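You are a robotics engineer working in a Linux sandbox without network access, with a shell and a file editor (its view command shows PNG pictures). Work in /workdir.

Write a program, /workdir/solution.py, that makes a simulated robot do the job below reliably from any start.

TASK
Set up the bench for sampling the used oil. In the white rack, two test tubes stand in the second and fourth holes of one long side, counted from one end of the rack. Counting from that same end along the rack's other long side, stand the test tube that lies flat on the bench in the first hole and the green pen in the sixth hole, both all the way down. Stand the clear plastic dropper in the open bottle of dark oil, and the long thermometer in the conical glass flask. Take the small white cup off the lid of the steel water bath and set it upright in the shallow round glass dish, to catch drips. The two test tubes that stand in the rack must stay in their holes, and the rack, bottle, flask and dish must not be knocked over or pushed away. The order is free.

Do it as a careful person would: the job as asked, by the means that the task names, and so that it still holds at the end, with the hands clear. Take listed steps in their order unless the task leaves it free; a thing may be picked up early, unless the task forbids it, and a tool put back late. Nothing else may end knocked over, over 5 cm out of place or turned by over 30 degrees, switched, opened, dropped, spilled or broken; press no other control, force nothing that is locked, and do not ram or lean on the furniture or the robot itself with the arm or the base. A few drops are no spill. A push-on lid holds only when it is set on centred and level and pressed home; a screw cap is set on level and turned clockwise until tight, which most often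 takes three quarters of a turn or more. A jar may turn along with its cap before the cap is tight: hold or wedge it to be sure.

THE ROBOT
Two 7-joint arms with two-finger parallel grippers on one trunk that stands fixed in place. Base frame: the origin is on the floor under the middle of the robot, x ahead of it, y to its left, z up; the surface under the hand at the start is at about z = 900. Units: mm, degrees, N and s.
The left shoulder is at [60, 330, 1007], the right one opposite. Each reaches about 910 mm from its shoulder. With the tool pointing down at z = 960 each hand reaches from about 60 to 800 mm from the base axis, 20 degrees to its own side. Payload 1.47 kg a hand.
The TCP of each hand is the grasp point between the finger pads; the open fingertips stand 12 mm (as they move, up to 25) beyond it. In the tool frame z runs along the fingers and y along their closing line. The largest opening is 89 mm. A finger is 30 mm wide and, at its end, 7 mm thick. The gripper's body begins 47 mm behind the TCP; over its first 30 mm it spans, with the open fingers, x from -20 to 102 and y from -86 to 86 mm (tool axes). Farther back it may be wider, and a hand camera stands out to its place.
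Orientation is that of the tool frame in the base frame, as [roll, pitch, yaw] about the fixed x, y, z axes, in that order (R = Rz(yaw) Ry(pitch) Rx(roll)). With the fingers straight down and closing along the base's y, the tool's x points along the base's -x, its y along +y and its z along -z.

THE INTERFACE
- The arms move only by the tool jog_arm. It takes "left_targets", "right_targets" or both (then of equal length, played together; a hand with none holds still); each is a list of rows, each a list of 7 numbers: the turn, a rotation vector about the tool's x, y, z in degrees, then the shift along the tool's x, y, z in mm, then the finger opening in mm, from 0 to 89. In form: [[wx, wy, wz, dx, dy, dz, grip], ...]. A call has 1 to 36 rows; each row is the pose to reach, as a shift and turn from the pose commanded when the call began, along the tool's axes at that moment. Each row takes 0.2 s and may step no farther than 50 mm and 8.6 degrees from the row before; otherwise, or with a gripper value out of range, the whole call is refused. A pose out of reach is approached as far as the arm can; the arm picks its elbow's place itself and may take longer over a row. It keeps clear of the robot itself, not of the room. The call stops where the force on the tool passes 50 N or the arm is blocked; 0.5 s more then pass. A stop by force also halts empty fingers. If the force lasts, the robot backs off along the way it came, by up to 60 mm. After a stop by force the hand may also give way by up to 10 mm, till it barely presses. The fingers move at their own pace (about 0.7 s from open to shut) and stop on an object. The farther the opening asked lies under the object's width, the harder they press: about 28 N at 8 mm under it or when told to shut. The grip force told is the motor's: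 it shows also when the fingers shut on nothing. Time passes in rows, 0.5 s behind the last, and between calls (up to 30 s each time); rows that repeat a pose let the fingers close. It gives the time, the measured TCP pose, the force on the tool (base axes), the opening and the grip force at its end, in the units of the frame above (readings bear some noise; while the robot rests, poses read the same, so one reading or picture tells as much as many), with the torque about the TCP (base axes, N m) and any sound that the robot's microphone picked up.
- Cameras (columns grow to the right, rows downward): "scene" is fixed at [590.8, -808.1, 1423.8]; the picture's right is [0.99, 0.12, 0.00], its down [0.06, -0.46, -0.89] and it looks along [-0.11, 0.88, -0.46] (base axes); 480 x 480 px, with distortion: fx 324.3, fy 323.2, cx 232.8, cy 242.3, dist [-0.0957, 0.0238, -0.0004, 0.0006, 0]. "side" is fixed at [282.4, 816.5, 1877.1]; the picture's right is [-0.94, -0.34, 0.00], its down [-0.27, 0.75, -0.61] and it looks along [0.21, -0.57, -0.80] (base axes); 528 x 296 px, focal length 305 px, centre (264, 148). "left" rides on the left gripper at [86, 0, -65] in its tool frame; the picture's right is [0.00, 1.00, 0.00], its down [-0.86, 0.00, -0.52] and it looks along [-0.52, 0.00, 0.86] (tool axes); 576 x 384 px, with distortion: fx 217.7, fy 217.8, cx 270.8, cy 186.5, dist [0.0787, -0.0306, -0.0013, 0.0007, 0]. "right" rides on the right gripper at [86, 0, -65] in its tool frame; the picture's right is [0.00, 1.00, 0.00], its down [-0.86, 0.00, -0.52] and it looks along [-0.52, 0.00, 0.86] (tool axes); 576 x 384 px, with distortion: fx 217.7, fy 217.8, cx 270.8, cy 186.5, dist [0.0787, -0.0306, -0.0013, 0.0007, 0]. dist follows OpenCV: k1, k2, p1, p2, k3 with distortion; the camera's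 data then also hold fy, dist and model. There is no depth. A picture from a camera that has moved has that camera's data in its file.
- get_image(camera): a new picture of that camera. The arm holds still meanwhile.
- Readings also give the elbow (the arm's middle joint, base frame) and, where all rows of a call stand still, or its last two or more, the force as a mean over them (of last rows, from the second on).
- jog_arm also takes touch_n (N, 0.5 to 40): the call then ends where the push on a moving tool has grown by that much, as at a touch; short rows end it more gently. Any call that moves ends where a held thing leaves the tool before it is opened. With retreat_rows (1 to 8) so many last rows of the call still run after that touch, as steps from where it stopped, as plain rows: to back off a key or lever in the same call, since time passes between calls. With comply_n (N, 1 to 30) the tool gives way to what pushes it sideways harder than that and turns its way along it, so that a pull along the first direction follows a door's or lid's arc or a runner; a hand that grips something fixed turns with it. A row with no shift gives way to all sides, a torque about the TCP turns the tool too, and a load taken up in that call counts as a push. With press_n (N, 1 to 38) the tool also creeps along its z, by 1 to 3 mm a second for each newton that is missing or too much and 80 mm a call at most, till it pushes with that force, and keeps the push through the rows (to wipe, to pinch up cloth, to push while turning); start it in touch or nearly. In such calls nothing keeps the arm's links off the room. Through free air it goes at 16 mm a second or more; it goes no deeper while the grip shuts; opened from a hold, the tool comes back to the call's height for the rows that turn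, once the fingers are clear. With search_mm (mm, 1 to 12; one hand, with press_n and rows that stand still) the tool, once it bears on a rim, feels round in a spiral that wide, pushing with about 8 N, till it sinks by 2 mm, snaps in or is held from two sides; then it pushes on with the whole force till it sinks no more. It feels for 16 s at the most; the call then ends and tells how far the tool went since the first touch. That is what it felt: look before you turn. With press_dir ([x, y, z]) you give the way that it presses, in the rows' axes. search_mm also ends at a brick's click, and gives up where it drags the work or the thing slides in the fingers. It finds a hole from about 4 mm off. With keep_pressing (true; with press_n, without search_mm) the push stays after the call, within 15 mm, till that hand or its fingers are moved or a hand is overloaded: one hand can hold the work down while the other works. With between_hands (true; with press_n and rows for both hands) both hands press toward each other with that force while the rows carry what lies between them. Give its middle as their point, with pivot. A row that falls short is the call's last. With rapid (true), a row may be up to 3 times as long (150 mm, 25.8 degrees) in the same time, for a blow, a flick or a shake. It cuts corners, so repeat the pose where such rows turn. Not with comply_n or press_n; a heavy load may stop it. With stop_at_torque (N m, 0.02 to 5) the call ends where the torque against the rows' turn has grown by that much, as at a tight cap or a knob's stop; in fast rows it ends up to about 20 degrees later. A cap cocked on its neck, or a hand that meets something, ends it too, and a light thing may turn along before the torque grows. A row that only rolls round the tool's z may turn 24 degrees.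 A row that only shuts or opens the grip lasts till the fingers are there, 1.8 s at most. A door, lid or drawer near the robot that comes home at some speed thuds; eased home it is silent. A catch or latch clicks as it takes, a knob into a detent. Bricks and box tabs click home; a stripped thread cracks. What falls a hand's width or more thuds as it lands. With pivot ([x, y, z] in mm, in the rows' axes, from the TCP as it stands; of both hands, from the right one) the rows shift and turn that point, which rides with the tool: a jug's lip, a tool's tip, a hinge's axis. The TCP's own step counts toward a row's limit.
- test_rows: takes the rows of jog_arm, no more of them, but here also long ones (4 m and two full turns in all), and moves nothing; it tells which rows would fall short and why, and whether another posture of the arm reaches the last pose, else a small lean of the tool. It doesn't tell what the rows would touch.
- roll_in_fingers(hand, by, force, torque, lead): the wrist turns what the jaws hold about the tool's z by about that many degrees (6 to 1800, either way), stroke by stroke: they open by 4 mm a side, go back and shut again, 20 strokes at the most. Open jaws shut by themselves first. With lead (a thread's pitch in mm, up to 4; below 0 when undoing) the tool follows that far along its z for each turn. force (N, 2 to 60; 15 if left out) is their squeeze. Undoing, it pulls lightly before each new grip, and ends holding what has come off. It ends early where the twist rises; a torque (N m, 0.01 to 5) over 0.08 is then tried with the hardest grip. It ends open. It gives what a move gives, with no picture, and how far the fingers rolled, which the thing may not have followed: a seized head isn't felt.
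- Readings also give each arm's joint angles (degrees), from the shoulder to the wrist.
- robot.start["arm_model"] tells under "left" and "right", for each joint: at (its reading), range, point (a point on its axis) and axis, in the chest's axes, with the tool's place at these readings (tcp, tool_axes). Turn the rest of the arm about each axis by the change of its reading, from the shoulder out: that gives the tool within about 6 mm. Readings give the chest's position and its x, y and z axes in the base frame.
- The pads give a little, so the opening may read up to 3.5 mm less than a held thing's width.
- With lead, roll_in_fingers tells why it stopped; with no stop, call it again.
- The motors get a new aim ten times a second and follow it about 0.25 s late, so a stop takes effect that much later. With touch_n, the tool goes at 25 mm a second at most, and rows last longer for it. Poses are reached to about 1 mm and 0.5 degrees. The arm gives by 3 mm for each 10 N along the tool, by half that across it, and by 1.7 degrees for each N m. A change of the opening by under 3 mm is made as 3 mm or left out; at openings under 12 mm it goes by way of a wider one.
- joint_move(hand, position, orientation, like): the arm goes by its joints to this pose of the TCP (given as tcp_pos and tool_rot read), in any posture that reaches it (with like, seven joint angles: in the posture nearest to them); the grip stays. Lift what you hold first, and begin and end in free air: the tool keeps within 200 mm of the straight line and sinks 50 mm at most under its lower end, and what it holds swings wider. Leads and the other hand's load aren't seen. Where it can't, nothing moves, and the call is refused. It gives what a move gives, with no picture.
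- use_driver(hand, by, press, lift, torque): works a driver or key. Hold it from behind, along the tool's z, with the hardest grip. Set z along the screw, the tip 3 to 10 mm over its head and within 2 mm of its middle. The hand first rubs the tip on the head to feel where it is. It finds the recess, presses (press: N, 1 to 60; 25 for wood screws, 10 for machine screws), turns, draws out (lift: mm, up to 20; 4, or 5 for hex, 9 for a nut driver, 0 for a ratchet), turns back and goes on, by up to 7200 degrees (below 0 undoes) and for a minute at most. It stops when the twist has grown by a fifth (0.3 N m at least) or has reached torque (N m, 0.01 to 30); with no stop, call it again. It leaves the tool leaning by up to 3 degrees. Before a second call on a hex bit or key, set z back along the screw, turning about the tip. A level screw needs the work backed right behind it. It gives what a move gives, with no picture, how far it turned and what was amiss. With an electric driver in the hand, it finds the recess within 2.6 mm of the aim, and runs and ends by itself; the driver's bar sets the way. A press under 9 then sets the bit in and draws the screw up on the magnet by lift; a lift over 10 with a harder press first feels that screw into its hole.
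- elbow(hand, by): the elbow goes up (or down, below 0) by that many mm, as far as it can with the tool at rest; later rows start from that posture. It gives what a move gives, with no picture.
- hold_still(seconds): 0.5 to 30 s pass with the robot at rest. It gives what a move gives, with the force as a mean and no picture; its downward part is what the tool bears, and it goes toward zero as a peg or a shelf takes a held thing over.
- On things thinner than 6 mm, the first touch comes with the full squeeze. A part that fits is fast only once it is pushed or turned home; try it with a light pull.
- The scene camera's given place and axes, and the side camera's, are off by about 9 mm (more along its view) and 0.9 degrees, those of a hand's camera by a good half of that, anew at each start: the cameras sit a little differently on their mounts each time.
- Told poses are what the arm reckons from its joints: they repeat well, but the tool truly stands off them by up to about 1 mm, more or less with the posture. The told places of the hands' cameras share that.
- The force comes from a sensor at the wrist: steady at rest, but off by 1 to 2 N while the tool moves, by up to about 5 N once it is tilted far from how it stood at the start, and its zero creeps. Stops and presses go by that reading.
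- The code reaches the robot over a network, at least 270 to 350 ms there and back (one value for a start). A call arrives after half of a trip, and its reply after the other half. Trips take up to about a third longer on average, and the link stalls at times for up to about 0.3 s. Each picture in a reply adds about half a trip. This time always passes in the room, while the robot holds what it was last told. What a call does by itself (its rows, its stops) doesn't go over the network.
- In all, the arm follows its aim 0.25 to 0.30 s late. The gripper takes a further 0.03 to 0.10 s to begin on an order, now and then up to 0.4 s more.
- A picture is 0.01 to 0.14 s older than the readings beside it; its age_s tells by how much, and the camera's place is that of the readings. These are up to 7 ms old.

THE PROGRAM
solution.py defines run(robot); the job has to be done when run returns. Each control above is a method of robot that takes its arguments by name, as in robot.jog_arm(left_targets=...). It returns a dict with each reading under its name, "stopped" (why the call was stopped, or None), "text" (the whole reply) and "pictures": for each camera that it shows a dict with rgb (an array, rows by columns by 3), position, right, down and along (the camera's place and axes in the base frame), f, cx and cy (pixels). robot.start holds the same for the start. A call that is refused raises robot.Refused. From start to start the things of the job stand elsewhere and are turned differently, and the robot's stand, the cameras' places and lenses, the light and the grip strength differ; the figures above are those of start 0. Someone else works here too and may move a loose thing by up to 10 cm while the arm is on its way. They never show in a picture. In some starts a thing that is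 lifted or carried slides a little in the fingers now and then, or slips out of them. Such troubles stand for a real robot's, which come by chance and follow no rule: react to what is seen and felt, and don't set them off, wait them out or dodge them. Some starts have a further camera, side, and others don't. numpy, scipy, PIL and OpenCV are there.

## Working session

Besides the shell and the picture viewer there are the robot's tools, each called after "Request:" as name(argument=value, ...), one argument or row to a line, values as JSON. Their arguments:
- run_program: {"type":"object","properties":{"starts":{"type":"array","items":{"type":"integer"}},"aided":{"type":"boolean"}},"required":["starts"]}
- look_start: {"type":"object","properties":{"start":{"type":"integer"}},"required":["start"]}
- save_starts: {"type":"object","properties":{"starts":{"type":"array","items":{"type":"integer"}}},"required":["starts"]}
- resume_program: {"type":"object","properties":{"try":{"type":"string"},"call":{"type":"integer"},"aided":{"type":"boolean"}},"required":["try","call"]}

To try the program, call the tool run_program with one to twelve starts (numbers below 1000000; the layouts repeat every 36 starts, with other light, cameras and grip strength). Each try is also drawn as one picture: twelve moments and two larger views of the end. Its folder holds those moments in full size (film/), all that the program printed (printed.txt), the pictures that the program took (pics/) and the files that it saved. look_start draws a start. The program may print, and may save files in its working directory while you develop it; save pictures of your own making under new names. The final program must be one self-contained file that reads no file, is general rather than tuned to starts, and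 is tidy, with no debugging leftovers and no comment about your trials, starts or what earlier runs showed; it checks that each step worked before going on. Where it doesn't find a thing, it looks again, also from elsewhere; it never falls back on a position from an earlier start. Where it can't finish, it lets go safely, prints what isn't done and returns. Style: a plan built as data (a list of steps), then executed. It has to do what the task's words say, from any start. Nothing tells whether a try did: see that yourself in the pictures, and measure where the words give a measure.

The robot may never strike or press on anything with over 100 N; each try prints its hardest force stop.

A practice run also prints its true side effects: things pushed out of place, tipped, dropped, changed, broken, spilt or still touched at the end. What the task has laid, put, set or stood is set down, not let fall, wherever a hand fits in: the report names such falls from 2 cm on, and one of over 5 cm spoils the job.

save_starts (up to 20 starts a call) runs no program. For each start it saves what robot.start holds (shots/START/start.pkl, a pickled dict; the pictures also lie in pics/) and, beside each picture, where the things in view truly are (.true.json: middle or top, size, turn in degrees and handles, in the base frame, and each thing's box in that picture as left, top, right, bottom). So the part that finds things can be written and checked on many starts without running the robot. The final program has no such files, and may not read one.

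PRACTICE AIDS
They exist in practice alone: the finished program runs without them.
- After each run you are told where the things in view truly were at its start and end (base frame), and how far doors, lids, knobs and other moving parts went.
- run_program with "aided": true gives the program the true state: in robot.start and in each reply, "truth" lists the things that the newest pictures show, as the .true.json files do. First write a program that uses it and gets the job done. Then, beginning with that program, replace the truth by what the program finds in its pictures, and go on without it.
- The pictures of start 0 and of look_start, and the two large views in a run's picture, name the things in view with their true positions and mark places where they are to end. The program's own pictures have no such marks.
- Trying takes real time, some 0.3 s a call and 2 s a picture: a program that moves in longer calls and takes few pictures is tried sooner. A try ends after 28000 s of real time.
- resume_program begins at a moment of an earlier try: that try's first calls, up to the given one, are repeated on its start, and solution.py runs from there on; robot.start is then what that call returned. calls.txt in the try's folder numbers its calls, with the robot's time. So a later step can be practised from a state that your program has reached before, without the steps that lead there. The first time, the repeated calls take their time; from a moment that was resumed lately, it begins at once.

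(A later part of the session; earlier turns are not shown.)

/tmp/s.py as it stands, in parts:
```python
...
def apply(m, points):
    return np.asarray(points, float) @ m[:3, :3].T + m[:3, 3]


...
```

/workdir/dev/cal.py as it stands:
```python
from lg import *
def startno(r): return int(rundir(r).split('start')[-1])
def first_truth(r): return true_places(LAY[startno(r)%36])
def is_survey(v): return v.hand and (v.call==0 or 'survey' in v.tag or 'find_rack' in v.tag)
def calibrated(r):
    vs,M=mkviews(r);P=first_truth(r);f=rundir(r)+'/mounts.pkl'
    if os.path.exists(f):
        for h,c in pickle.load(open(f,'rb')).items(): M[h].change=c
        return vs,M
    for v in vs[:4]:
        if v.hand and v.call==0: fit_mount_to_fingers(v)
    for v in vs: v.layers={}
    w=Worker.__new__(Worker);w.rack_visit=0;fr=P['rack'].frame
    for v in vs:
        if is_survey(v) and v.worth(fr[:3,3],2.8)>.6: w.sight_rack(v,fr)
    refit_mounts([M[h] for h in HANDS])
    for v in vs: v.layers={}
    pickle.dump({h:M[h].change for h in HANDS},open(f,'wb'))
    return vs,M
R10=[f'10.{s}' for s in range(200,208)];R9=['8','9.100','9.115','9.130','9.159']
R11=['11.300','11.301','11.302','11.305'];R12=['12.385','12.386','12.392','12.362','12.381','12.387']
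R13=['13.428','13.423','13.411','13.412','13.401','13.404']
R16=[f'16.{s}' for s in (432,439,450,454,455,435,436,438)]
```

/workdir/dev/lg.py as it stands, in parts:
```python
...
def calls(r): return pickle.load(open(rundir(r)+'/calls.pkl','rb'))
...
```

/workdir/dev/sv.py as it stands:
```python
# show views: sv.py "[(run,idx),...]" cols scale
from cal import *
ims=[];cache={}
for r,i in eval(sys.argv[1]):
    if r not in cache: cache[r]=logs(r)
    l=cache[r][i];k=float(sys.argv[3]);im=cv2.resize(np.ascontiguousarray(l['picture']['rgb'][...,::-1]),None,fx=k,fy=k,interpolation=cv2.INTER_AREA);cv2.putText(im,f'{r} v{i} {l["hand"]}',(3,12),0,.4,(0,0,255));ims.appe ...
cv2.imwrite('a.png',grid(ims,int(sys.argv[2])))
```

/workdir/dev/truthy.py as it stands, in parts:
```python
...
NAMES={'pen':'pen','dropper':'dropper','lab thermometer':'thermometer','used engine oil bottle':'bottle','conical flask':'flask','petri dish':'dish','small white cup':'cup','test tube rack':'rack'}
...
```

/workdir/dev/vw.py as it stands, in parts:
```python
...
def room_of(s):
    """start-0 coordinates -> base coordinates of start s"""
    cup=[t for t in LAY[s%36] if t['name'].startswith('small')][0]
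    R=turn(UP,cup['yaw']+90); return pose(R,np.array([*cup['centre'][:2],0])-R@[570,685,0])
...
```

Request:
run_program(
  starts=[450,463,467,432],
  aided=true,
)

```text
start 450: the program ran to its end; ended at 828 s after 432 calls; force stops 0; side effects: none; picture: runs/019_start450/film.png
truly, at the start (base frame, mm): pen middle [535.0, -335.0, 905.0], turned 90.0 degrees; rk top [616.0, -156.0, 904.0], turned -133.0 degrees; dropper middle [456.0, -398.0, 907.0], turned -110.0 degrees; used engine oil bottle middle [591.0, -384.0, 966.0], turned -103.0 degrees; lab thermometer middle [490.0, 24.0, 905.0], turned -105.0 degrees; conical flask middle [859.0, -235.0, 972.0], turned -106.0 degrees; test tube middle [396.0, -5.0, 908.0], turned -107.0 degrees; rk top [719.0, -46.0, 904.0], turned -133.0 degrees; small white cup middle [619.0, 635.0, 1198.0], turned -90.0 degrees; petri dish middle [417.0, 321.0, 907.0], turned -105.0 degrees; test tube middle [722.0, -85.0, 979.0], turned 101.0 degrees; test tube middle [681.0, -129.0, 979.0], turned 101.0 degrees; warming bath return hose middle [723.0, 330.0, 1283.0]; steel bath lid middle [615.0, 460.0, 1207.0], turned -90.0 degrees
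truly, at the end (base frame, mm): pen middle [623.0, -155.0, 974.0], turned -170.0 degrees; rk top [616.0, -156.0, 904.0], turned -133.0 degrees; dropper middle [590.0, -380.0, 981.0], turned -45.0 degrees; used engine oil bottle middle [591.0, -384.0, 966.0], turned -103.0 degrees; lab thermometer middle [849.0, -234.0, 1054.0], turned -179.0 degrees; conical flask middle [859.0, -235.0, 972.0], turned -106.0 degrees; test tube middle [713.0, -45.0, 978.0], turned 160.0 degrees; rk top [719.0, -46.0, 904.0], turned -133.0 degrees; small white cup middle [614.0, 563.0, 1198.0], turned -87.0 degrees; petri dish middle [417.0, 321.0, 907.0], turned -105.0 degrees; test tube middle [722.0, -85.0, 979.0], turned 101.0 degrees; test tube middle [681.0, -129.0, 979.0], turned 101.0 degrees
truly, parts that move: warming bath switch turns from -10 (shut) to 10 (open) degrees: 10 at the start, 10 to 10 on the way, 10 at the end; warming bath temperature knob turns from 0 (shut) to 270 (open) degrees: 98 at the start, 98 to 98 on the way, 98 at the end; rotameter valve turns from 0 (shut) to 270 (open) degrees: 0 at the start, 0 to 0 on the way, 0 at the end; air pump knob turns from 0 (shut) to 270 (open) degrees: 0 at the start, 0 to 0 on the way, 0 at the end; centrifuge speed knob turns from 0 (shut) to 270 (open) degrees: 0 at the start, 0 to 0 on the way, 0 at the end; centrifuge power button slides from 0 (shut) to 2 (open) mm: -0 at the start, -0 to -0 on the way, -0 at the end; centrifuge lid turns from 0 (shut) to 100 (open) degrees: -0 at the start, -0 to -0 on the way, -0 at the end; warming bath socket flap turns from 0 (shut) to 115 (open) degrees: 28.3 at the start, 28.3 to 28.3 on the way, 28.3 at the end
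363 v66 t679 SETBACK Setback there is no way to take the cup
366 v67 t686 SETBACK Setback there is no way to take the cup
368 v68 t693 SETBACK Setback there is no way to take the cup
421 v75 t798 SETBACK Setback there is no way to take the cup
426 v77 t809 SETBACK Setback there is no way to take the cup
429 v78 t818 SETBACK Setback there is no way to take the cup
Not done: the cup in the dish (there is no way to take the cup).
real 1443 in calls 1201

start 463: the program ran to its end; ended at 586 s after 335 calls; force stops 0; side effects: none; picture: runs/019_start463/film.png
truly, at the start (base frame, mm): pen middle [545.0, -190.0, 905.0], turned 85.0 degrees; rk top [705.0, -183.0, 904.0], turned -74.0 degrees; dropper middle [495.0, -301.0, 907.0], turned -78.0 degrees; used engine oil bottle middle [641.0, -279.0, 966.0], turned 129.0 degrees; lab thermometer middle [420.0, -133.0, 905.0], turned -90.0 degrees; conical flask middle [833.0, -146.0, 972.0], turned 125.0 degrees; test tube middle [505.0, -43.0, 908.0], turned 143.0 degrees; rk top [664.0, -38.0, 904.0], turned -74.0 degrees; small white cup middle [620.0, 635.0, 1198.0], turned -90.0 degrees; petri dish middle [485.0, 165.0, 907.0], turned 77.0 degrees; test tube middle [699.0, -56.0, 979.0], turned 160.0 degrees; test tube middle [716.0, -114.0, 979.0], turned 160.0 degrees
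truly, at the end (base frame, mm): pen middle [698.0, -179.0, 974.0], turned -26.0 degrees; rk top [706.0, -183.0, 904.0], turned -74.0 degrees; dropper middle [638.0, -279.0, 981.0], turned 28.0 degrees; used engine oil bottle middle [641.0, -279.0, 966.0], turned 129.0 degrees; lab thermometer middle [843.0, -142.0, 1053.0], turned 22.0 degrees; conical flask middle [833.0, -146.0, 972.0], turned 125.0 degrees; test tube middle [659.0, -37.0, 979.0], turned 147.0 degrees; rk top [665.0, -38.0, 904.0], turned -74.0 degrees; small white cup middle [483.0, 163.0, 915.0], turned -121.0 degrees; petri dish middle [485.0, 165.0, 907.0], turned 77.0 degrees; test tube middle [700.0, -56.0, 979.0], turned 162.0 degrees; test tube middle [716.0, -114.0, 979.0], turned 161.0 degrees
truly, parts that move: warming bath switch turns from -10 (shut) to 10 (open) degrees: 10 at the start, 10 to 10 on the way, 10 at the end; rotameter valve turns from 0 (shut) to 270 (open) degrees: 0 at the start, 0 to 0 on the way, 0 at the end; air pump knob turns from 0 (shut) to 270 (open) degrees: 0 at the start, 0 to 0 on the way, 0 at the end; centrifuge speed knob turns from 0 (shut) to 270 (open) degrees: 0 at the start, 0 to 0 on the way, 0 at the end; centrifuge lid turns from 0 (shut) to 100 (open) degrees: -0 at the start, -0 to -0 on the way, -0 at the end; centrifuge power button slides from 0 (shut) to 2 (open) mm: -0 at the start, -0 to -0 on the way, -0 at the end; warming bath socket flap turns from 0 (shut) to 115 (open) degrees: 28.3 at the start, 28.3 to 28.3 on the way, 28.3 at the end; warming bath temperature knob turns from 0 (shut) to 270 (open) degrees: 98 at the start, 98 to 98 on the way, 98 at the end
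real 1033 in calls 859

start 467: the program ran to its end; ended at 690 s after 359 calls; force stops 0; side effects: none; picture: runs/019_start467/film.png
truly, at the start (base frame, mm): pen middle [487.0, -332.0, 905.0], turned -39.0 degrees; rk top [581.0, -188.0, 904.0], turned -119.0 degrees; dropper middle [424.0, -60.0, 907.0], turned -106.0 degrees; used engine oil bottle middle [698.0, -313.0, 966.0], turned 159.0 degrees; lab thermometer middle [350.0, -340.0, 905.0], turned -109.0 degrees; conical flask middle [877.0, -139.0, 972.0], turned 65.0 degrees; test tube middle [456.0, 64.0, 908.0], turned 171.0 degrees; rk top [655.0, -57.0, 904.0], turned -119.0 degrees; small white cup middle [570.0, 635.0, 1198.0], turned -90.0 degrees; petri dish middle [352.0, 202.0, 907.0], turned -96.0 degrees; test tube middle [667.0, -94.0, 979.0], turned 115.0 degrees; test tube middle [638.0, -147.0, 979.0], turned 115.0 degrees
truly, at the end (base frame, mm): pen middle [576.0, -180.0, 974.0], turned -78.0 degrees; rk top [581.0, -188.0, 904.0], turned -119.0 degrees; dropper middle [694.0, -314.0, 981.0], turned 16.0 degrees; used engine oil bottle middle [698.0, -313.0, 966.0], turned 159.0 degrees; lab thermometer middle [866.0, -140.0, 1047.0], turned -177.0 degrees; conical flask middle [877.0, -139.0, 972.0], turned 65.0 degrees; test tube middle [651.0, -52.0, 979.0], turned 105.0 degrees; rk top [655.0, -57.0, 904.0], turned -119.0 degrees; small white cup middle [351.0, 202.0, 915.0], turned -93.0 degrees; petri dish middle [352.0, 202.0, 907.0], turned -96.0 degrees; test tube middle [667.0, -94.0, 979.0], turned 115.0 degrees; test tube middle [638.0, -147.0, 979.0], turned 115.0 degrees
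truly, parts that move: warming bath switch turns from -10 (shut) to 10 (open) degrees: 10 at the start, 10 to 10 on the way, 10 at the end; warming bath socket flap turns from 0 (shut) to 115 (open) degrees: 28.3 at the start, 28.3 to 28.3 on the way, 28.3 at the end; rotameter valve turns from 0 (shut) to 270 (open) degrees: 0 at the start, 0 to 0 on the way, 0 at the end; air pump knob turns from 0 (shut) to 270 (open) degrees: 0 at the start, 0 to 0 on the way, 0 at the end; centrifuge speed knob turns from 0 (shut) to 270 (open) degrees: 0 at the start, 0 to 0 on the way, 0 at the end; centrifuge lid turns from 0 (shut) to 100 (open) degrees: -0 at the start, -0 to -0 on the way, -0 at the end; centrifuge power button slides from 0 (shut) to 2 (open) mm: -0 at the start, -0 to -0 on the way, -0 at the end; upper boss thumb screw turns from 0 (shut) to 180 (open) degrees: -0 at the start, -0 to -0 on the way, -0 at the end
real 1195 in calls 986

start 432: the program ran to its end; ended at 668 s after 358 calls; force stops 0; side effects: none; picture: runs/019_start432/film.png
truly, at the start (base frame, mm): pen middle [522.0, -181.0, 905.0], turned -77.0 degrees; rk top [641.0, -69.0, 904.0], turned -87.0 degrees; dropper middle [408.0, -309.0, 907.0], turned -153.0 degrees; used engine oil bottle middle [613.0, -226.0, 966.0], turned -131.0 degrees; lab thermometer middle [463.0, -59.0, 905.0], turned -84.0 degrees; conical flask middle [877.0, -109.0, 972.0], turned 174.0 degrees; test tube middle [529.0, 165.0, 908.0], turned 103.0 degrees; rk top [633.0, 81.0, 904.0], turned -87.0 degrees; small white cup middle [570.0, 685.0, 1198.0], turned -90.0 degrees; petri dish middle [392.0, 487.0, 907.0], turned -115.0 degrees; test tube middle [664.0, 56.0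, 979.0], turned 147.0 degrees; test tube middle [667.0, -4.0, 979.0], turned 147.0 degrees; warming bath return hose middle [673.0, 380.0, 1283.0]; test tube rack middle [653.0, 7.0, 937.0], turned -87.0 degrees; steel bath lid middle [565.0, 510.0, 1207.0], turned -90.0 degrees
truly, at the end (base frame, mm): pen middle [633.0, -64.0, 974.0], turned -35.0 degrees; rk top [641.0, -69.0, 904.0], turned -87.0 degrees; dropper middle [609.0, -224.0, 981.0], turned -26.0 degrees; used engine oil bottle middle [613.0, -226.0, 966.0], turned -131.0 degrees; lab thermometer middle [868.0, -103.0, 1053.0], turned 158.0 degrees; conical flask middle [877.0, -109.0, 972.0], turned 174.0 degrees; test tube middle [628.0, 83.0, 979.0], turned 154.0 degrees; rk top [634.0, 82.0, 904.0], turned -87.0 degrees; small white cup middle [391.0, 486.0, 915.0], turned 146.0 degrees; petri dish middle [392.0, 487.0, 907.0], turned -115.0 degrees; test tube middle [664.0, 56.0, 979.0], turned 147.0 degrees; test tube middle [667.0, -4.0, 979.0], turned 147.0 degrees
truly, parts that move: centrifuge speed knob turns from 0 (shut) to 270 (open) degrees: 0 at the start, 0 to 0 on the way, 0 at the end; warming bath socket flap turns from 0 (shut) to 115 (open) degrees: 28.3 at the start, 28.3 to 28.3 on the way, 28.3 at the end; spare socket flap turns from 0 (shut) to 115 (open) degrees: -0 at the start, -0 to -0 on the way, -0 at the end; rotameter valve turns from 0 (shut) to 270 (open) degrees: 0 at the start, 0 to 0 on the way, 0 at the end; air pump knob turns from 0 (shut) to 270 (open) degrees: 0 at the start, 0 to 0 on the way, 0 at the end; centrifuge power button slides from 0 (shut) to 2 (open) mm: -0 at the start, -0 to -0 on the way, -0 at the end; centrifuge lid turns from 0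 (shut) to 100 (open) degrees: -0 at the start, -0 to -0 on the way, -0 at the end; warming bath switch turns from -10 (shut) to 10 (open) degrees: 10 at the start, 10 to 10 on the way, 10 at the end
real 1254 in calls 1033
```

```bash
cd /workdir/runs; for d in 019*; do echo "$d: "; grep -E "grasp |shift |grip |left the tool|cup (left|right|None)|missed" $d/notes.txt | grep -v "SETBACK Dropped" | cut -d' ' -f1,4- | sed 's/thermometer/ther/; s/stopped.*left the tool.*/OUT/; s/STOP //; s/test tube/tube/' | tr '\n' '|' ; echo; done; grep -n "cup" 019_start450/notes.txt | cut -c1-120 | head -30
```

```text
019_start432: 
90 grasp tube inf None None|90 shift tube 34.5 left g75 p-18 cf|108 grasp tube inf None None|108 shift tube 34.5 left g75 p-18 cf|120 grip tube -1.7 14.8|126 grasp tube 19.5 right g122 p0|145 grip tube -2.1 16.0|185 grasp pen 24.2 right g114 p0|203 grasp pen 30.0 right g104 p12|217 grip pen -1.5 12.0|241 grasp dropper 21.7 right g137 p0|251 grip dropper -1.5 12.8|279 cup left 45|288 grip cup -0.72 0.85 29.2|316 grasp ther 21.6 right g255 p0|329 grip ther -1.3 10.8|
019_start450: 
83 grasp tube 20.9 left g122 p0|110 grasp tube 21.1 left g122 p0|132 grasp tube 21.1 left g122 p0|154 grasp tube 20.9 left g122 p0|178 grasp tube 21.1 left g122 p0|192 grip tube -2.0 16.3|220 grasp pen inf None None|220 shift pen 32.4 right g71 p-18 cf|238 grip pen -1.1 10.1|239 OUT|257 grasp pen inf None None|257 shift pen 31.4 right g43 p0 cf|268 grip pen -1.1 10.1|277 grasp pen 14.1 right g114 p0|289 grip pen -1.2 12.0|314 grasp dropper 19.9 right g137 p0|324 grip dropper -1.3 12.7|353 cup left 45|363 cup None None|366 cup None None|368 cup None None|368 grasp ther 23.3 right g255 p0|382 grip ther -1.2 10.8|421 cup None None|426 cup None None|429 cup None None|
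019_start463: 
84 grasp tube 14.3 right g122 p0|104 grip tube -1.3 16.3|140 grasp pen 17.9 right g114 p0|151 grip pen -1.00 11.9|152 OUT|176 grasp pen 19.8 right g104 p0|187 grip pen -1.3 9.9|211 grasp dropper 19.3 right g137 p0|222 grip dropper -1.1 12.9|253 cup left 45|262 grip cup -0.22 0.43 29.2|294 grasp ther 19.8 right g255 p0|305 grip ther -1.1 10.9|
019_start467: 
93 grasp tube 18.6 right g122 p0|104 grip tube -0.70 15.9|134 grasp pen 15.9 right g114 p0|145 grip pen -0.20 12.4|171 grasp dropper 28.8 right g137 p0|182 grip dropper -0.20 12.8|216 cup left -30|228 cup left -30|239 grip cup -0.45 0.81 29.1|280 grasp ther 31.5 right g255 p0|292 grip ther -0.10 10.8|293 OUT|315 grasp ther 31.3 right g255 p0|326 grip ther -0.90 10.8|
68:353 v63 t664 cup e1.9 0.41 1.0
69:353 v63 t664 cup left 45
70:357 v64 t672 stands cup e0.5 0.76
71:359 v65 t674 stands cup e81.4 -0.04
72:363 v66 t679 cup e1.5 0.54 1.0
73:363 v66 t679 cup None None
74:363 v66 t679 SETBACK Setback there is no way to take the cup
75:366 v67 t686 cup e2.3 0.32 1.0
76:366 v67 t686 cup None None
77:366 v67 t686 SETBACK Setback there is no way to take the cup
78:368 v68 t693 cup e1.8 0.33 1.0
79:368 v68 t693 cup None None
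80:368 v68 t693 SETBACK Setback there is no way to take the cup
89:421 v75 t798 cup e1.3 0.31 1.0
90:421 v75 t798 cup None None
91:421 v75 t798 SETBACK Setback there is no way to take the cup
92:423 v76 t805 cup e1.9 0.25 1.0
93:426 v77 t809 close cup e1.1 0.53 1.0 e0.8 0.75 1.0
94:426 v77 t809 cup e0.8 0.75 1.0
95:426 v77 t809 cup None None
96:426 v77 t809 SETBACK Setback there is no way to take the cup
97:429 v78 t818 cup e1.1 0.37 1.0
98:429 v78 t818 cup None None
99:429 v78 t818 SETBACK Setback there is no way to take the cup
```

```bash
cd /workdir/dev && cp bak/ctx8_a/p6_ways.py ../parts/p6_ways.py && sed -n 12,40p ../runs/019_start450/notes.txt | cut -c1-140; cat w5.py | head -40
```

```text
96 v19 t184 lies test tube e12,-1.2,0d 0.72
98 v20 t187 lies test tube e58,-0.8,-0d 0.74
110 v22 t206 test tube e1,0.9,-0d 0.50 0.08
110 v22 t206 grasp test tube 21.1 left g122 p0
119 v23 t225 lies test tube e11,-1.2,-0d 0.67
121 v24 t229 lies test tube e58,-0.6,0d 0.73
132 v26 t248 test tube e0,1.1,-0d 0.54 0.13
132 v26 t248 grasp test tube 21.1 left g122 p0
141 v27 t266 lies test tube e8,-1.4,-0d 0.69
143 v28 t270 lies test tube e40,-1.2,0d 0.69
154 v30 t286 test tube e-1,1.3,-1d 0.51 0.11
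154 v30 t286 grasp test tube 20.9 left g122 p0
163 v31 t304 lies test tube e6,-1.8,-0d 0.74
165 v32 t307 lies test tube e54,-1.0,0d 0.73
178 v34 t328 test tube e1,1.4,-0d 0.56 0.10
178 v34 t328 grasp test tube 21.1 left g122 p0
187 v35 t348 lies test tube e12,-1.7,-0d 0.70
189 v36 t351 lies test tube e57,-0.7,0d 0.78
192 v36 t357 grip test tube -2.0 16.3
198 v37 t367 stands rack e0.9 0.54 1.7
202 v38 t374 over rack 0.00 0.01
205 v39 t383 left to go test tube 0.00 10.3
214 v40 t397 in place test tube 0.25
217 v41 t401 over bottle 0.60 0.60
220 v42 t406 over flask 0.62 0.62
220 v42 t406 grasp pen inf None None
220 v42 t406 shift pen 32.4 right g71 p-18 cf
233 v43 t441 lies pen e2,-1.9,1d 0.84
235 v44 t443 lies pen e2,-0.9,3d 0.67
from dry import *
import collections
os.chdir('/tmp')
rooms=collections.defaultdict(list)
for n in range(36):
    if n!=11: R=room_of(n);rooms[(round(bearing(R[:3,0])),*R[:2,3].round().astype(int).tolist())].append(n)
SPOTS=[(520,620),(590,623),(580,623),(572,600),(567,560),(527,560),(640,690)]
for key,ns in list(rooms.items())[int(sys.argv[1])::2]:
    n=ns[0];K.clear();K.update(true_places(LAY[n]),room=room_of(n));TAP[:]=[Tap(Dry(n))];W.clear();w=Worker(TAP[0]);quick(w);out=[];t0=time.time()
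    for s in [(570,685)]+SPOTS:
        w.bench.places['cup']=apply(K['room'],[*s,1208]);c,h,g=w.choose_cup_grasp();out.append('   -  ' if h is None else '%6s'%fmt('cup',g))
    print('%-16s'%str(key),'%2d'%len(ns),*out,round(time.time()-t0),flush=True)
```

```bash
cd /workdir/dev && cat ../parts/p83_rods.py
```

```text
# ---------------------------------------------------------------- finding rods

@dataclass(frozen=True)
class Stroke:
    """A line in a rod's look: a 'band' on its axis, its two 'sides', a 'ring' round it, or a 'cap' over an end."""
    shape: str
    span: tuple         # from and to, in mm from the foot
    radius: float
    beside: float       # how far to each side of the line the ground is sampled
    layer: str
    contrast: float     # by how much the line is typically lower than that, in this layer
    weight: float       # below 0: the line must not be there
    wide: bool = False  # whether it serves to look for the rod over a wide area


LOOKS = {
    'test tube': (Stroke('sides', (12, 143), 7.3, 3.0, 'light', 0.03, 3, True),
                  Stroke('band', (12, 143), 2.0, 7.6, 'light', -0.035, 3, True),
                  Stroke('ring', (149.0, 149.0), 8.0, 3.5, 'light', 0.09, 4),
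                  Stroke('ring', (149.0, 149.0), 20.0, 3.5, 'light', 0.09, -4),
                  Stroke('cap', (9, 2), 7.0, 3.0, 'light', 0.04, 0.7),
                  Stroke('ring', (1.0, 1.0), 8.0, 3.5, 'light', 0.12, -2),
                  Stroke('band', (-18, -4), 2.0, 7.6, 'light', -0.035, -1),
                  Stroke('band', (156, 170), 2.0, 7.6, 'light', -0.035, -1)),
    'dropper': (Stroke('band', (30, 148), 1.0, 10.0, 'green', -0.016, 4, True),
                Stroke('band', (6, 32), 0.5, 5.0, 'light', 0.04, 1),
                Stroke('band', (45, 105), 2.8, 7.0, 'light', 0.04, 1.5),
                Stroke('sides', (117, 145), 5.3, 3.5, 'light', 0.04, 2),
                Stroke('cap', (148, 154), 5.0, 3.5, 'light', 0.05, 1),
                Stroke('band', (-18, -3), 0.5, 5.0, 'light', 0.05, -0.7),
                Stroke('band', (160, 176), 1.0, 10.0, 'green', -0.016, -1)),
    'pen': (Stroke('band', (55, 130), 2.0, 9.0, 'green', -0.25, 3, True),
            Stroke('band', (21, 51), 2.5, 8.0, 'light', 0.9, 2),
            Stroke('band', (22, 48), 1.0, 9.0, 'green', -0.2, -1),
            Stroke('band', (-4, 14), 0.0, 9.0, 'light', 0.9, -1),
            Stroke('band', (138, 152), 0.0, 9.0, 'green', -0.25, -1)),
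    'thermometer': (Stroke('band', (110, 268), 1.5, 10.0, 'green', -0.014, 3, True),
                    Stroke('sides', (25, 268), 4.5, 3.0, 'light', 0.06, 2, True),
                    Stroke('band', (4, 14), 1.0, 8.0, 'green', 0.15, 2.5),
                    Stroke('band', (275, 284), 3.0, 11.0, 'warm', -0.3, 3.5)),
}
PIECE = 5  # so many neighbouring points of a stroke are averaged against the picture's grain


@lru_cache(maxsize=None)
def probes(stroke):
    """A stroke's points: how far along the rod, and their offsets and directions as (across, toward the eye, lengthwise).

    The first half of them lie on one side of the rod, the second half on the other."""
    start, end = stroke.span
    along_rod = np.full(PIECE, start)
    if stroke.shape == 'ring':
        angles = np.linspace(-64.0, 64.0, PIECE)
        outward, tangents = heading(angles), heading(angles + 90)
    elif stroke.shape == 'cap':
        angles = np.linspace(20.0, 84.0, PIECE)
        outward, tangents = (heading(a)[:, [0, 2, 1]] * [1, 1, np.sign(end - start)] for a in (angles, angles + 90))
    else:
        along_rod = np.linspace(start, end, PIECE * (1 + int((end - start) / 24)))
        outward, tangents = heading(0.0 * along_rod), np.tile(UP, (len(along_rod), 1))
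    return np.tile(along_rod, 2), *(np.concatenate([v, v * [-1, 1, 1]]) for v in (stroke.radius * outward, tangents))


def likeness(view, strokes, feet, axes, hidden=None):
    """For rod poses (n, 3): how much the view shows these strokes there, and how much of them it covers."""
    total = cover = 0.0
    for stroke in strokes:
        along_rod, offsets, tangents = probes(stroke)
        points = feet[:, None] + along_rod[:, None] * axes[:, None]
        sight = unit(view.eye - points)
        across = unit(np.cross(axes[:, None], sight))
        lengthwise = np.cross(sight, across) if stroke.shape == 'cap' else axes[:, None]
        basis = (across, np.cross(across, axes[:, None]), lengthwise)
        middle = points + sum(offsets[:, k, None] * basis[k] for k in range(3))
        aside = stroke.beside * unit(np.cross(sum(tangents[:, k, None] * basis[k] for k in range(3)), sight))
        ground = points if stroke.shape == 'band' else middle
        pixels = view.project(np.stack([middle, ground + aside, ground - aside]))
        seen = (view.read('clear', pixels) > 0.99).all(0) & (True if hidden is None else ~hidden(points))
        pieces = (len(feet), 2, -1, PIECE)
        values = (view.read(stroke.layer, pixels) * seen).reshape(3, *pieces).mean(-1)
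        share = seen.reshape(pieces).mean(-1)
        halves = (np.maximum(ridge(*values / (share + 1e-6), stroke.contrast), -0.5) * share).mean(2)
        value = 0.5 * (halves.min(1) + halves.mean(1))
        total = total + stroke.weight * (value if stroke.weight > 0 else np.maximum(value, 0))
        cover = cover + max(stroke.weight, 0) * seen.mean(1)
    whole = sum(max(stroke.weight, 0) for stroke in strokes)
    return total / whole, cover / whole


def fit_lying(view, name, rod, screens, rough=False):
    """Refines a lying rod's place, known to a few mm or only roughly: the rod, its likeness and its cover."""
    half = RODS[name].length / 2
    middle, direction = rod.at(half), bearing(rod.axis)
    marks = np.arange(-3 * half - 20, 3 * half + 20, 4.0)
    screened = view.screened(rod.at(half + marks), screens)

    def hidden(points):
        return np.interp((points - rod.at(half)) @ rod.axis, marks, screened) > 0.5

    look, body = LOOKS[name], [stroke for stroke in LOOKS[name] if stroke.wide]
    sliding, fine, tilt = np.arange(-0.7 * half, 0.7 * half, 1.5), np.arange(-1.0, 1.1, 0.5), 75 / half
    if rough:
        stages = [(body, [0], np.arange(-6.0, 6.1, 1.5), tilt * np.arange(-4.5, 4.6, 1.5)), (body, sliding[::4], [0], [0]),
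                  (body, [0], 2 * fine, 2 * tilt * fine), (look, sliding, [0], [0]), (look, 2 * fine, 2 * fine, [0])]
    else:
        stages = [(look, np.arange(-12.0, 12.1), np.arange(-5.0, 5.1), 3 * tilt * fine)]
    stages += [(look, [0], fine, 1.2 * tilt * fine), (look, fine, fine, [0])]
    for strokes, *steps in stages:
        ahead, aside, turned = np.array(list(product(*steps)), float).T
        middles = middle + ahead[:, None] * heading(direction) + aside[:, None] * heading(direction + 90)
        axes = heading(direction + turned)
        score, cover = likeness(view, strokes, middles - half * axes, axes, hidden)
        best = np.argmax(score / (cover + 0.3) - (2e-4 if rough else 2e-3) * (np.abs(ahead) + np.abs(aside) + np.abs(turned)))
        middle, direction = middles[best], direction + turned[best]
    return lying(name, middle, direction), float(score[best]), float(cover[best])


def weigh_rod(views, name, rod, screens):
    """What the best views make of a rod that may lie either way round: the rod, its score and its lead."""
    points = rod.at(np.linspace(0, RODS[name].length, 9))
    worths = [view.worth(points, 4.0).mean() * (view.sees(points) & ~view.screened(points, screens)).mean() ** 2
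              for view in views]
    order = [k for k in np.argsort(worths)[::-1][:5] if worths[k] > max(0.5 * max(worths), 0.1)]
    readings = [(0.0, rod)]
    for way in (rod, rod.reversed(RODS[name].length)) if order else ():
        fits = [fit_lying(views[k], name, way, screens, True) for k in order]
        weights = [worths[k] ** 2 for k in order]
        score = np.dot(weights, [fit[1] for fit in fits]) / (np.dot(weights, [fit[2] for fit in fits]) + 0.1)
        readings.append((float(score), fits[np.argmax([w * fit[1] for w, fit in zip(weights, fits)])][0]))
    readings.sort(key=lambda reading: -reading[0])
    return readings[0][1], readings[0][0], readings[0][0] - readings[min(1, len(order))][0]


def line_maps(patch, view, strokes, directions, screens, allowed):
    """For each direction, how much each place looks like a piece of the rod; and how much the view counts there."""
    cover = patch.lay(view, 'light', screens)[1] * allowed
    worth = np.float32(cv2.erode(cover, np.ones((5, 5))) * view.worth(patch.points, 3.6))
    maps = np.zeros((len(directions), *patch.shape), np.float32)
    x, y, width, height = cv2.boundingRect(np.uint8(worth > 0.2))
    window = np.s_[y:y + height, x:x + width]
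    for stroke in strokes if min(width, height) > 10 else ():
        image = patch.lay(view, stroke.layer)[0][window]
        image = blur(image, 0.7) if stroke.shape == 'band' else image
        for k, direction in enumerate(directions):
            smooth, aside = patch.mean_along(image, 24.0 * heading(direction)), heading(direction + 90)
            line = np.maximum(ridge(smooth, patch.ahead(smooth, stroke.beside * aside),
                                    patch.ahead(smooth, -stroke.beside * aside), 0.6 * stroke.contrast), -0.1)
            if stroke.shape == 'sides':
                line = cv2.dilate(line, cv2.getStructuringElement(cv2.MORPH_CROSS, (3, 3)))
                line = np.minimum(patch.ahead(line, stroke.radius * aside), patch.ahead(line, -stroke.radius * aside))
            maps[k][window] += line * worth[window] / len(strokes)
    for k, direction in enumerate(directions if min(width, height) > 10 else ()):
        maps[k][window] = cv2.dilate(patch.mean_along(maps[k][window], 60.0 * heading(direction)), np.ones((3, 3)))
    return maps, worth


def search_rod(views, name, centre, size, yaw, screens, allowed):
    """The likeliest lying rod within a patch about the centre: the rod, its score, and the lead of that way round."""
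    kind, strokes = RODS[name], [stroke for stroke in LOOKS[name] if stroke.wide]
    patch = Patch(np.r_[centre[:2], BENCH_Z + kind.height], size, 2.0, yaw)
    directions, free = np.arange(0.0, 180.0, 5.0), np.float32(allowed(patch.points))
    total, weight = np.zeros((len(directions), *patch.shape), np.float32), 0.15
    for view in views:
        maps, worth = line_maps(patch, view, strokes, directions, screens, free)
        total += maps * worth
        weight = weight + worth ** 2
    length = strokes[0].span[1] - strokes[0].span[0]
    score = np.array([patch.mean_along(m / weight, (length - 40) * heading(d)) for m, d in zip(total, directions)])
    best, found = score.max(0) * free, []
    for _ in range(4):
        i, j = np.unravel_index(best.argmax(), best.shape)
        rod = lying(name, patch.at((i, j)), directions[score[:, i, j].argmax()])
        best[Capsule(rod.foot, rod.at(kind.length), 16.0).distance(patch.points) < 0] = -1
        rod, value, lead = weigh_rod(views, name, rod, screens)
        room_for_it = min(allowed(rod.at(np.linspace(0, kind.length, 12))).mean() / 0.7, 1.0)
        found.append((rod, value * room_for_it, lead))
    return max(found, key=lambda f: f[1])


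def standing_likeness(view, name, into, mouth, floor):
    """How much the view shows the rod standing in this mouth, whichever way it leans."""
    play = {'rack': (4.0, 5.0), 'bottle': (9.0, 24.0), 'flask': (10.0, 34.0)}[into]  # at the mouth and at the floor
    ways = np.concatenate([share * circle(count)[0] for share, count in ((0, 1), (0.35, 10), (0.7, 20), (1.0, 32))])
    shifts = np.array([[x, y, 0] for x in (-2.5, 0, 2.5) for y in (-2.5, 0, 2.5)])
    feet = (np.r_[mouth[:2], floor] - play[1] * ways + shifts[:, None]).reshape(-1, 3)
    axes = np.tile(unit(sum(play) * ways + (mouth[2] - floor) * UP), (len(shifts), 1))
    score, cover = likeness(view, LOOKS[name], feet, axes, lambda points: points[..., 2] < mouth[2] + 2)
    return float((score / (cover + 0.1)).max())
```

```bash
cd /workdir/dev && python sv.py "[('19.450',19),('19.450',20),('19.450',66),('19.450',77)]" 2 1.1; python - <<'E'
from cal import *
R=room_of(450%36);print(R.round(2));print(apply(np.linalg.inv(R),[614,563,1198]))
E
```

```text
[[  1.   0.   0.  50.]
 [  0.   1.   0. -50.]
 [  0.   0.   1.   0.]
 [  0.   0.   0.   1.]]
[ 564.  613. 1198.]
```

View /workdir/dev/a.png

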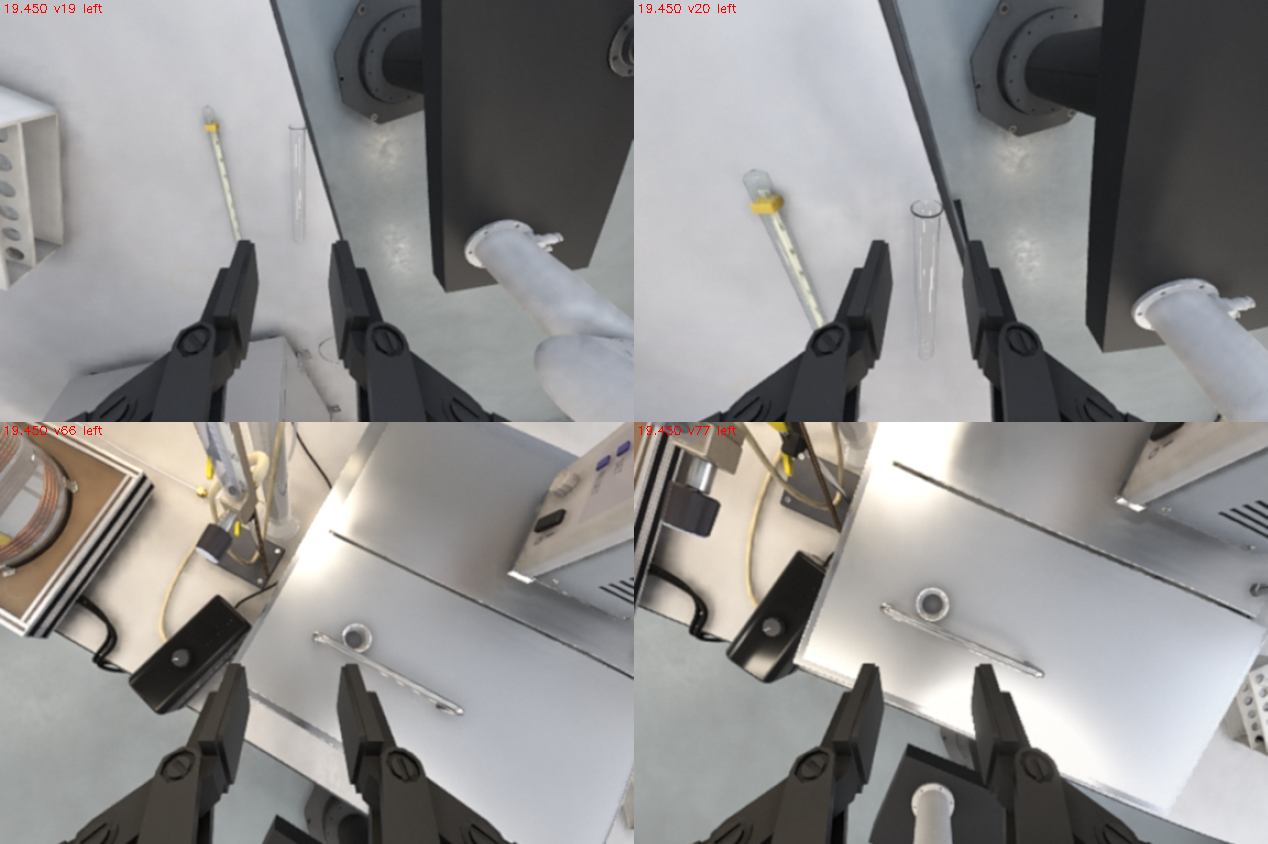

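```bash
cd /workdir/dev && cat > x5.py <<'E'
from lg import *
import os
for d in sorted(glob.glob('/workdir/runs/017*')):
    st=d.split('start')[1];C=calls('17.'+st);R=np.linalg.inv(room_of(int(st)%36)) if 'room_of' in globals() else None
    out=[]
    for line in open(d+'/notes.txt'):
        if 'LETFALL' not in line: continue
        i=int(line.split()[0]);name=line.split('LETFALL ')[1].split(' [')[0];z=eval('['+line.split(' [')[1].split(']')[0]+']')
        for j in (i+4,i+3,i+2,i+5,i+6):
            ts=[t for t in (C[j][3] or []) if NAMES.get(t['name'],t['name'])==name and (name!='test tube' or abs(t['centre'][2]-979)>1)]
            if ts: break
        t=ts[0] if ts else None
        out.append('%s h%d d%s z%s t%s'%(name[:4],z[2]-925,t and int(np.linalg.norm(np.array(t['centre'][:2])-z[:2])),t and int(t['centre'][2]),t and t['tilt']))
    print(st,' | '.join(out))
E
python x5.py; cat ../parts/p82_rings.py; sed -n 1,62p ../parts/p2_space.py
```

```text
441 test h159 d55 z907 t135 | pen h98 d26 z906 t72 | drop h35 d70 z907 t0 | cup h372 d21 z1200 t82 | ther h199 d176 z906 t90
442 test h206 d66 z908 t45 | pen h169 d12 z906 t36 | drop h247 d49 z905 t72 | cup h362 d80 z911 t0 | ther h290 d123 z906 t0
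451 test h170 d44 z908 t90 | pen h162 d45 z906 t72 | drop h165 d78 z907 t0 | cup h381 d13 z1198 t0 | ther h146 d51 z906 t0
452 test h195 d14 z908 t45 | pen h205 d109 z906 t36 | drop h145 d76 z907 t0 | cup h316 d9 z1198 t0 | ther h101 d47 z906 t0
456 test h178 d55 z907 t135 | pen h16 d40 z906 t54 | drop h203 d79 z907 t36 | cup h396 d22 z1198 t0 | ther h146 d45 z906 t0
460 test h121 d44 z908 t0 | pen h146 d51 z906 t54 | drop h201 d63 z907 t0 | cup h350 d22 z911 t0 | ther h262 d39 z906 t90
# ---------------------------------------------------------------- finding round things by their rims

@dataclass(frozen=True)
class Ring:
    z: float
    radius: float
    beside: float       # how far to each side of the line the ground is sampled
    contrast: float     # by how much the line is typically darker than that


RINGS = {
    'bottle': (Ring(1015.0, 18.0, 5.0, 0.35),),
    'flask': (Ring(1041.0, 16.7, 2.6, 0.07), Ring(1043.0, 18.0, 5.5, 0.07)),
    'dish': (Ring(912.0, 42.5, 4.5, 0.05),),
    'cup on the lid': (Ring(1207.0, 13.5, 3.0, -0.12),),
    'cup': (Ring(923.0, 13.5, 3.0, -0.06),),
    'standing tube': (Ring(1053.0, 8.3, 2.4, 0.07),),
}


def ridge(middle, one, other, contrast):
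    """From -1 to 1: how clearly the middle is lower than both of its sides (higher, if contrast is below 0)."""
    step = np.abs((one - other) / contrast)
    return np.tanh(((one + other) / 2 - middle) / contrast - np.maximum(0.25 * step, 0.6 * step - 0.7))


def ring_map(patch, view, ring, screens=()):
    """How much each place of the patch looks like the middle of the ring, and how much the view counts there."""
    light, cover = patch.lay(view, 'light', screens)
    light = blur(light, max(0.6, 0.2 * ring.beside / patch.step))
    worth = cover * view.worth(patch.points, min(0.9 * ring.beside + 0.8, 4.5))
    ahead = patch.ahead
    outward = circle(24)[0]
    lines = [ridge(light, ahead(light, ring.beside * out), ahead(light, -ring.beside * out), ring.contrast)
             for out in outward[:12]]
    score = weight = 0.0
    for k, out in enumerate(outward):
        line = np.maximum(lines[k % 12], -0.4) - 0.7 * np.maximum(lines[(k + 6) % 12], 0)
        score, weight = score + ahead(line * worth, ring.radius * out), weight + ahead(worth, ring.radius * out)
    return score / 24, weight / 24


def fused(maps, step):
    """The weighted mean of several views' scores, which may disagree about a place by a few mm."""
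    slack = cv2.getStructuringElement(cv2.MORPH_ELLIPSE, (2 * int(4 / step) + 1,) * 2)
    total = sum((0.75 * cv2.dilate(score, slack) + 0.25 * score) * weight for score, weight in maps)
    return total / (sum(weight ** 2 for _, weight in maps) + 0.15)


def search_ring(views, name, centre, size, yaw=0.0, screens=(), allowed=None):
    """The likeliest middle of a thing's rim within a patch about the centre, and its score."""
    step, found = 1.0 if np.max(size) < 320 else 2.0, []
    for ring in RINGS[name]:
        border = ring.radius + ring.beside + 2 * step
        patch = Patch(np.r_[centre[:2], ring.z], np.add(size, 2 * border), step, yaw)
        score = fused([ring_map(patch, view, ring, screens) for view in views], step)
        if allowed is not None:
            score = np.where(allowed(patch.points), score, -1)
        found.append(patch.highest(score, border))
    return max(found, key=lambda f: f[1])


def find_standing_tubes(views, frame):
    """The rack with its holes counted from the end by the standing tubes, and by how much that reading leads."""
    rims = [search_ring(views, 'standing tube', hole, 22) for hole in apply(frame, HOLES)]
    readings = []
    for end, side in product((1, -1), (1, -1)):
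        pair = [rims[6 * (side > 0) + (k - 1 if end > 0 else 6 - k)] for k in (2, 4)]
        rack = Rack(frame @ pose(np.diag([end, end, 1]), 0), side * end)
        readings.append((pair[0][1] + pair[1][1], rack))
    readings.sort(key=lambda reading: -reading[0])
    return readings[0][1], readings[0][0] - readings[1][0]
# ---------------------------------------------------------------- what the arms must keep clear of

def beads(a, b, radius, end_radius=None, spacing=0.6):
    """Spheres (x, y, z, r) strung from a to b."""
    end_radius = radius if end_radius is None else end_radius
    n = 1 + int(np.ceil(np.linalg.norm(np.subtract(b, a)) / (spacing * min(radius, end_radius))))
    return np.linspace([*a, radius], [*b, end_radius], n)


ARM_SPHERES = (
    (0, beads((0, 0, -260), (0, 0, 0), 58, spacing=1.0)),
    (1, np.concatenate([beads((0, 0, 0), (0, 0, 80), 54), beads((0, 0, 80), (0, -120, 65), 54),
                        beads((0, -130, 0), (0, -200, 0), 50)])),
    (2, beads((0, 0, -80), (52, 0, 0), 52)),
    (3, np.concatenate([beads((0, 0, 0), (0, 0, 85), 50), beads((0, 0, 85), (77, -80, 80), 48),
                        beads((77, -100, 0), (77, -200, 0), 45)])),
    (4, np.concatenate([beads((0, 0, -130), (0, 50, -50), 42), beads((0, 50, -50), (0, 50, 0), 43)])),
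    (5, np.concatenate([beads((0, 0, 0), (76, -15, 0), 45), beads((76, -15, 0), (76, 85, 0), 41),
                        [[45, 35, 0, 40]]])),
)
LINK_SPHERES = {'right': ARM_SPHERES,
                'left': tuple((i, s * ([1, 1, -1, 1] if i % 2 else [1, -1, 1, 1])) for i, s in ARM_SPHERES)}


def fingertip(opening):
    """How far the fingertips stand beyond the TCP."""
    return 25.3 - 13.1 * (abs(opening - 20.0) / 69.0) ** 2.2


BODY_SPHERES = np.concatenate([
    beads((0, -29, -68), (0, 29, -68), 24), beads((0, -23, -95), (0, 23, -95), 31),
    beads((0, -15, -125), (0, 15, -125), 38), beads((40, 0, -130), (90, 0, -90), 11, spacing=1.5),
    [[95, 0, -82, 26], [-43, 0, -100, 27], [0, 45, -160, 15], [0, -45, -160, 15]]])


@lru_cache(maxsize=None)
def hand_spheres(opening):
    """The gripper with its camera and fingers, in the tool frame."""
    parts = [BODY_SPHERES]
    half, tip = opening / 2, fingertip(opening)
    for side in (-1, 1):
        parts += [beads((-11, side * (half + 3.5), tip - 4), (11, side * (half + 3.5), tip - 4), 4, spacing=2)]
        parts += [beads((x, side * (half + 7), tip - 17), (x, side * (half + 8), tip - 48), 8, spacing=1.4)
                  for x in (-7, 7)]
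        parts += [beads((0, side * (half + 15), tip - 56), (0, side * (48 + 0.55 * half), -50), 15, spacing=1.2),
                  [[0, side * (42 + 0.3 * half), -66, 16]]]
    return np.concatenate(parts)


def arm_spheres(hand, joints):
    """Spheres of the arm's links for postures (n, 7), shape (n, m, 4), and the tool poses."""
    frames = link_frames(hand, joints)
    return np.concatenate([placed(frames[:, i], s) for i, s in LINK_SPHERES[hand]], 1), frames[:, 7]


def placed(frames, spheres):
    """Spheres carried by frames (n, 4, 4)."""
    out = np.empty((len(frames), len(spheres), 4))
    out[..., :3] = spheres[:, :3] @ frames[:, :3, :3].swapaxes(1, 2) + frames[:, None, :3, 3]
    out[..., 3] = spheres[:, 3]
    return out
```

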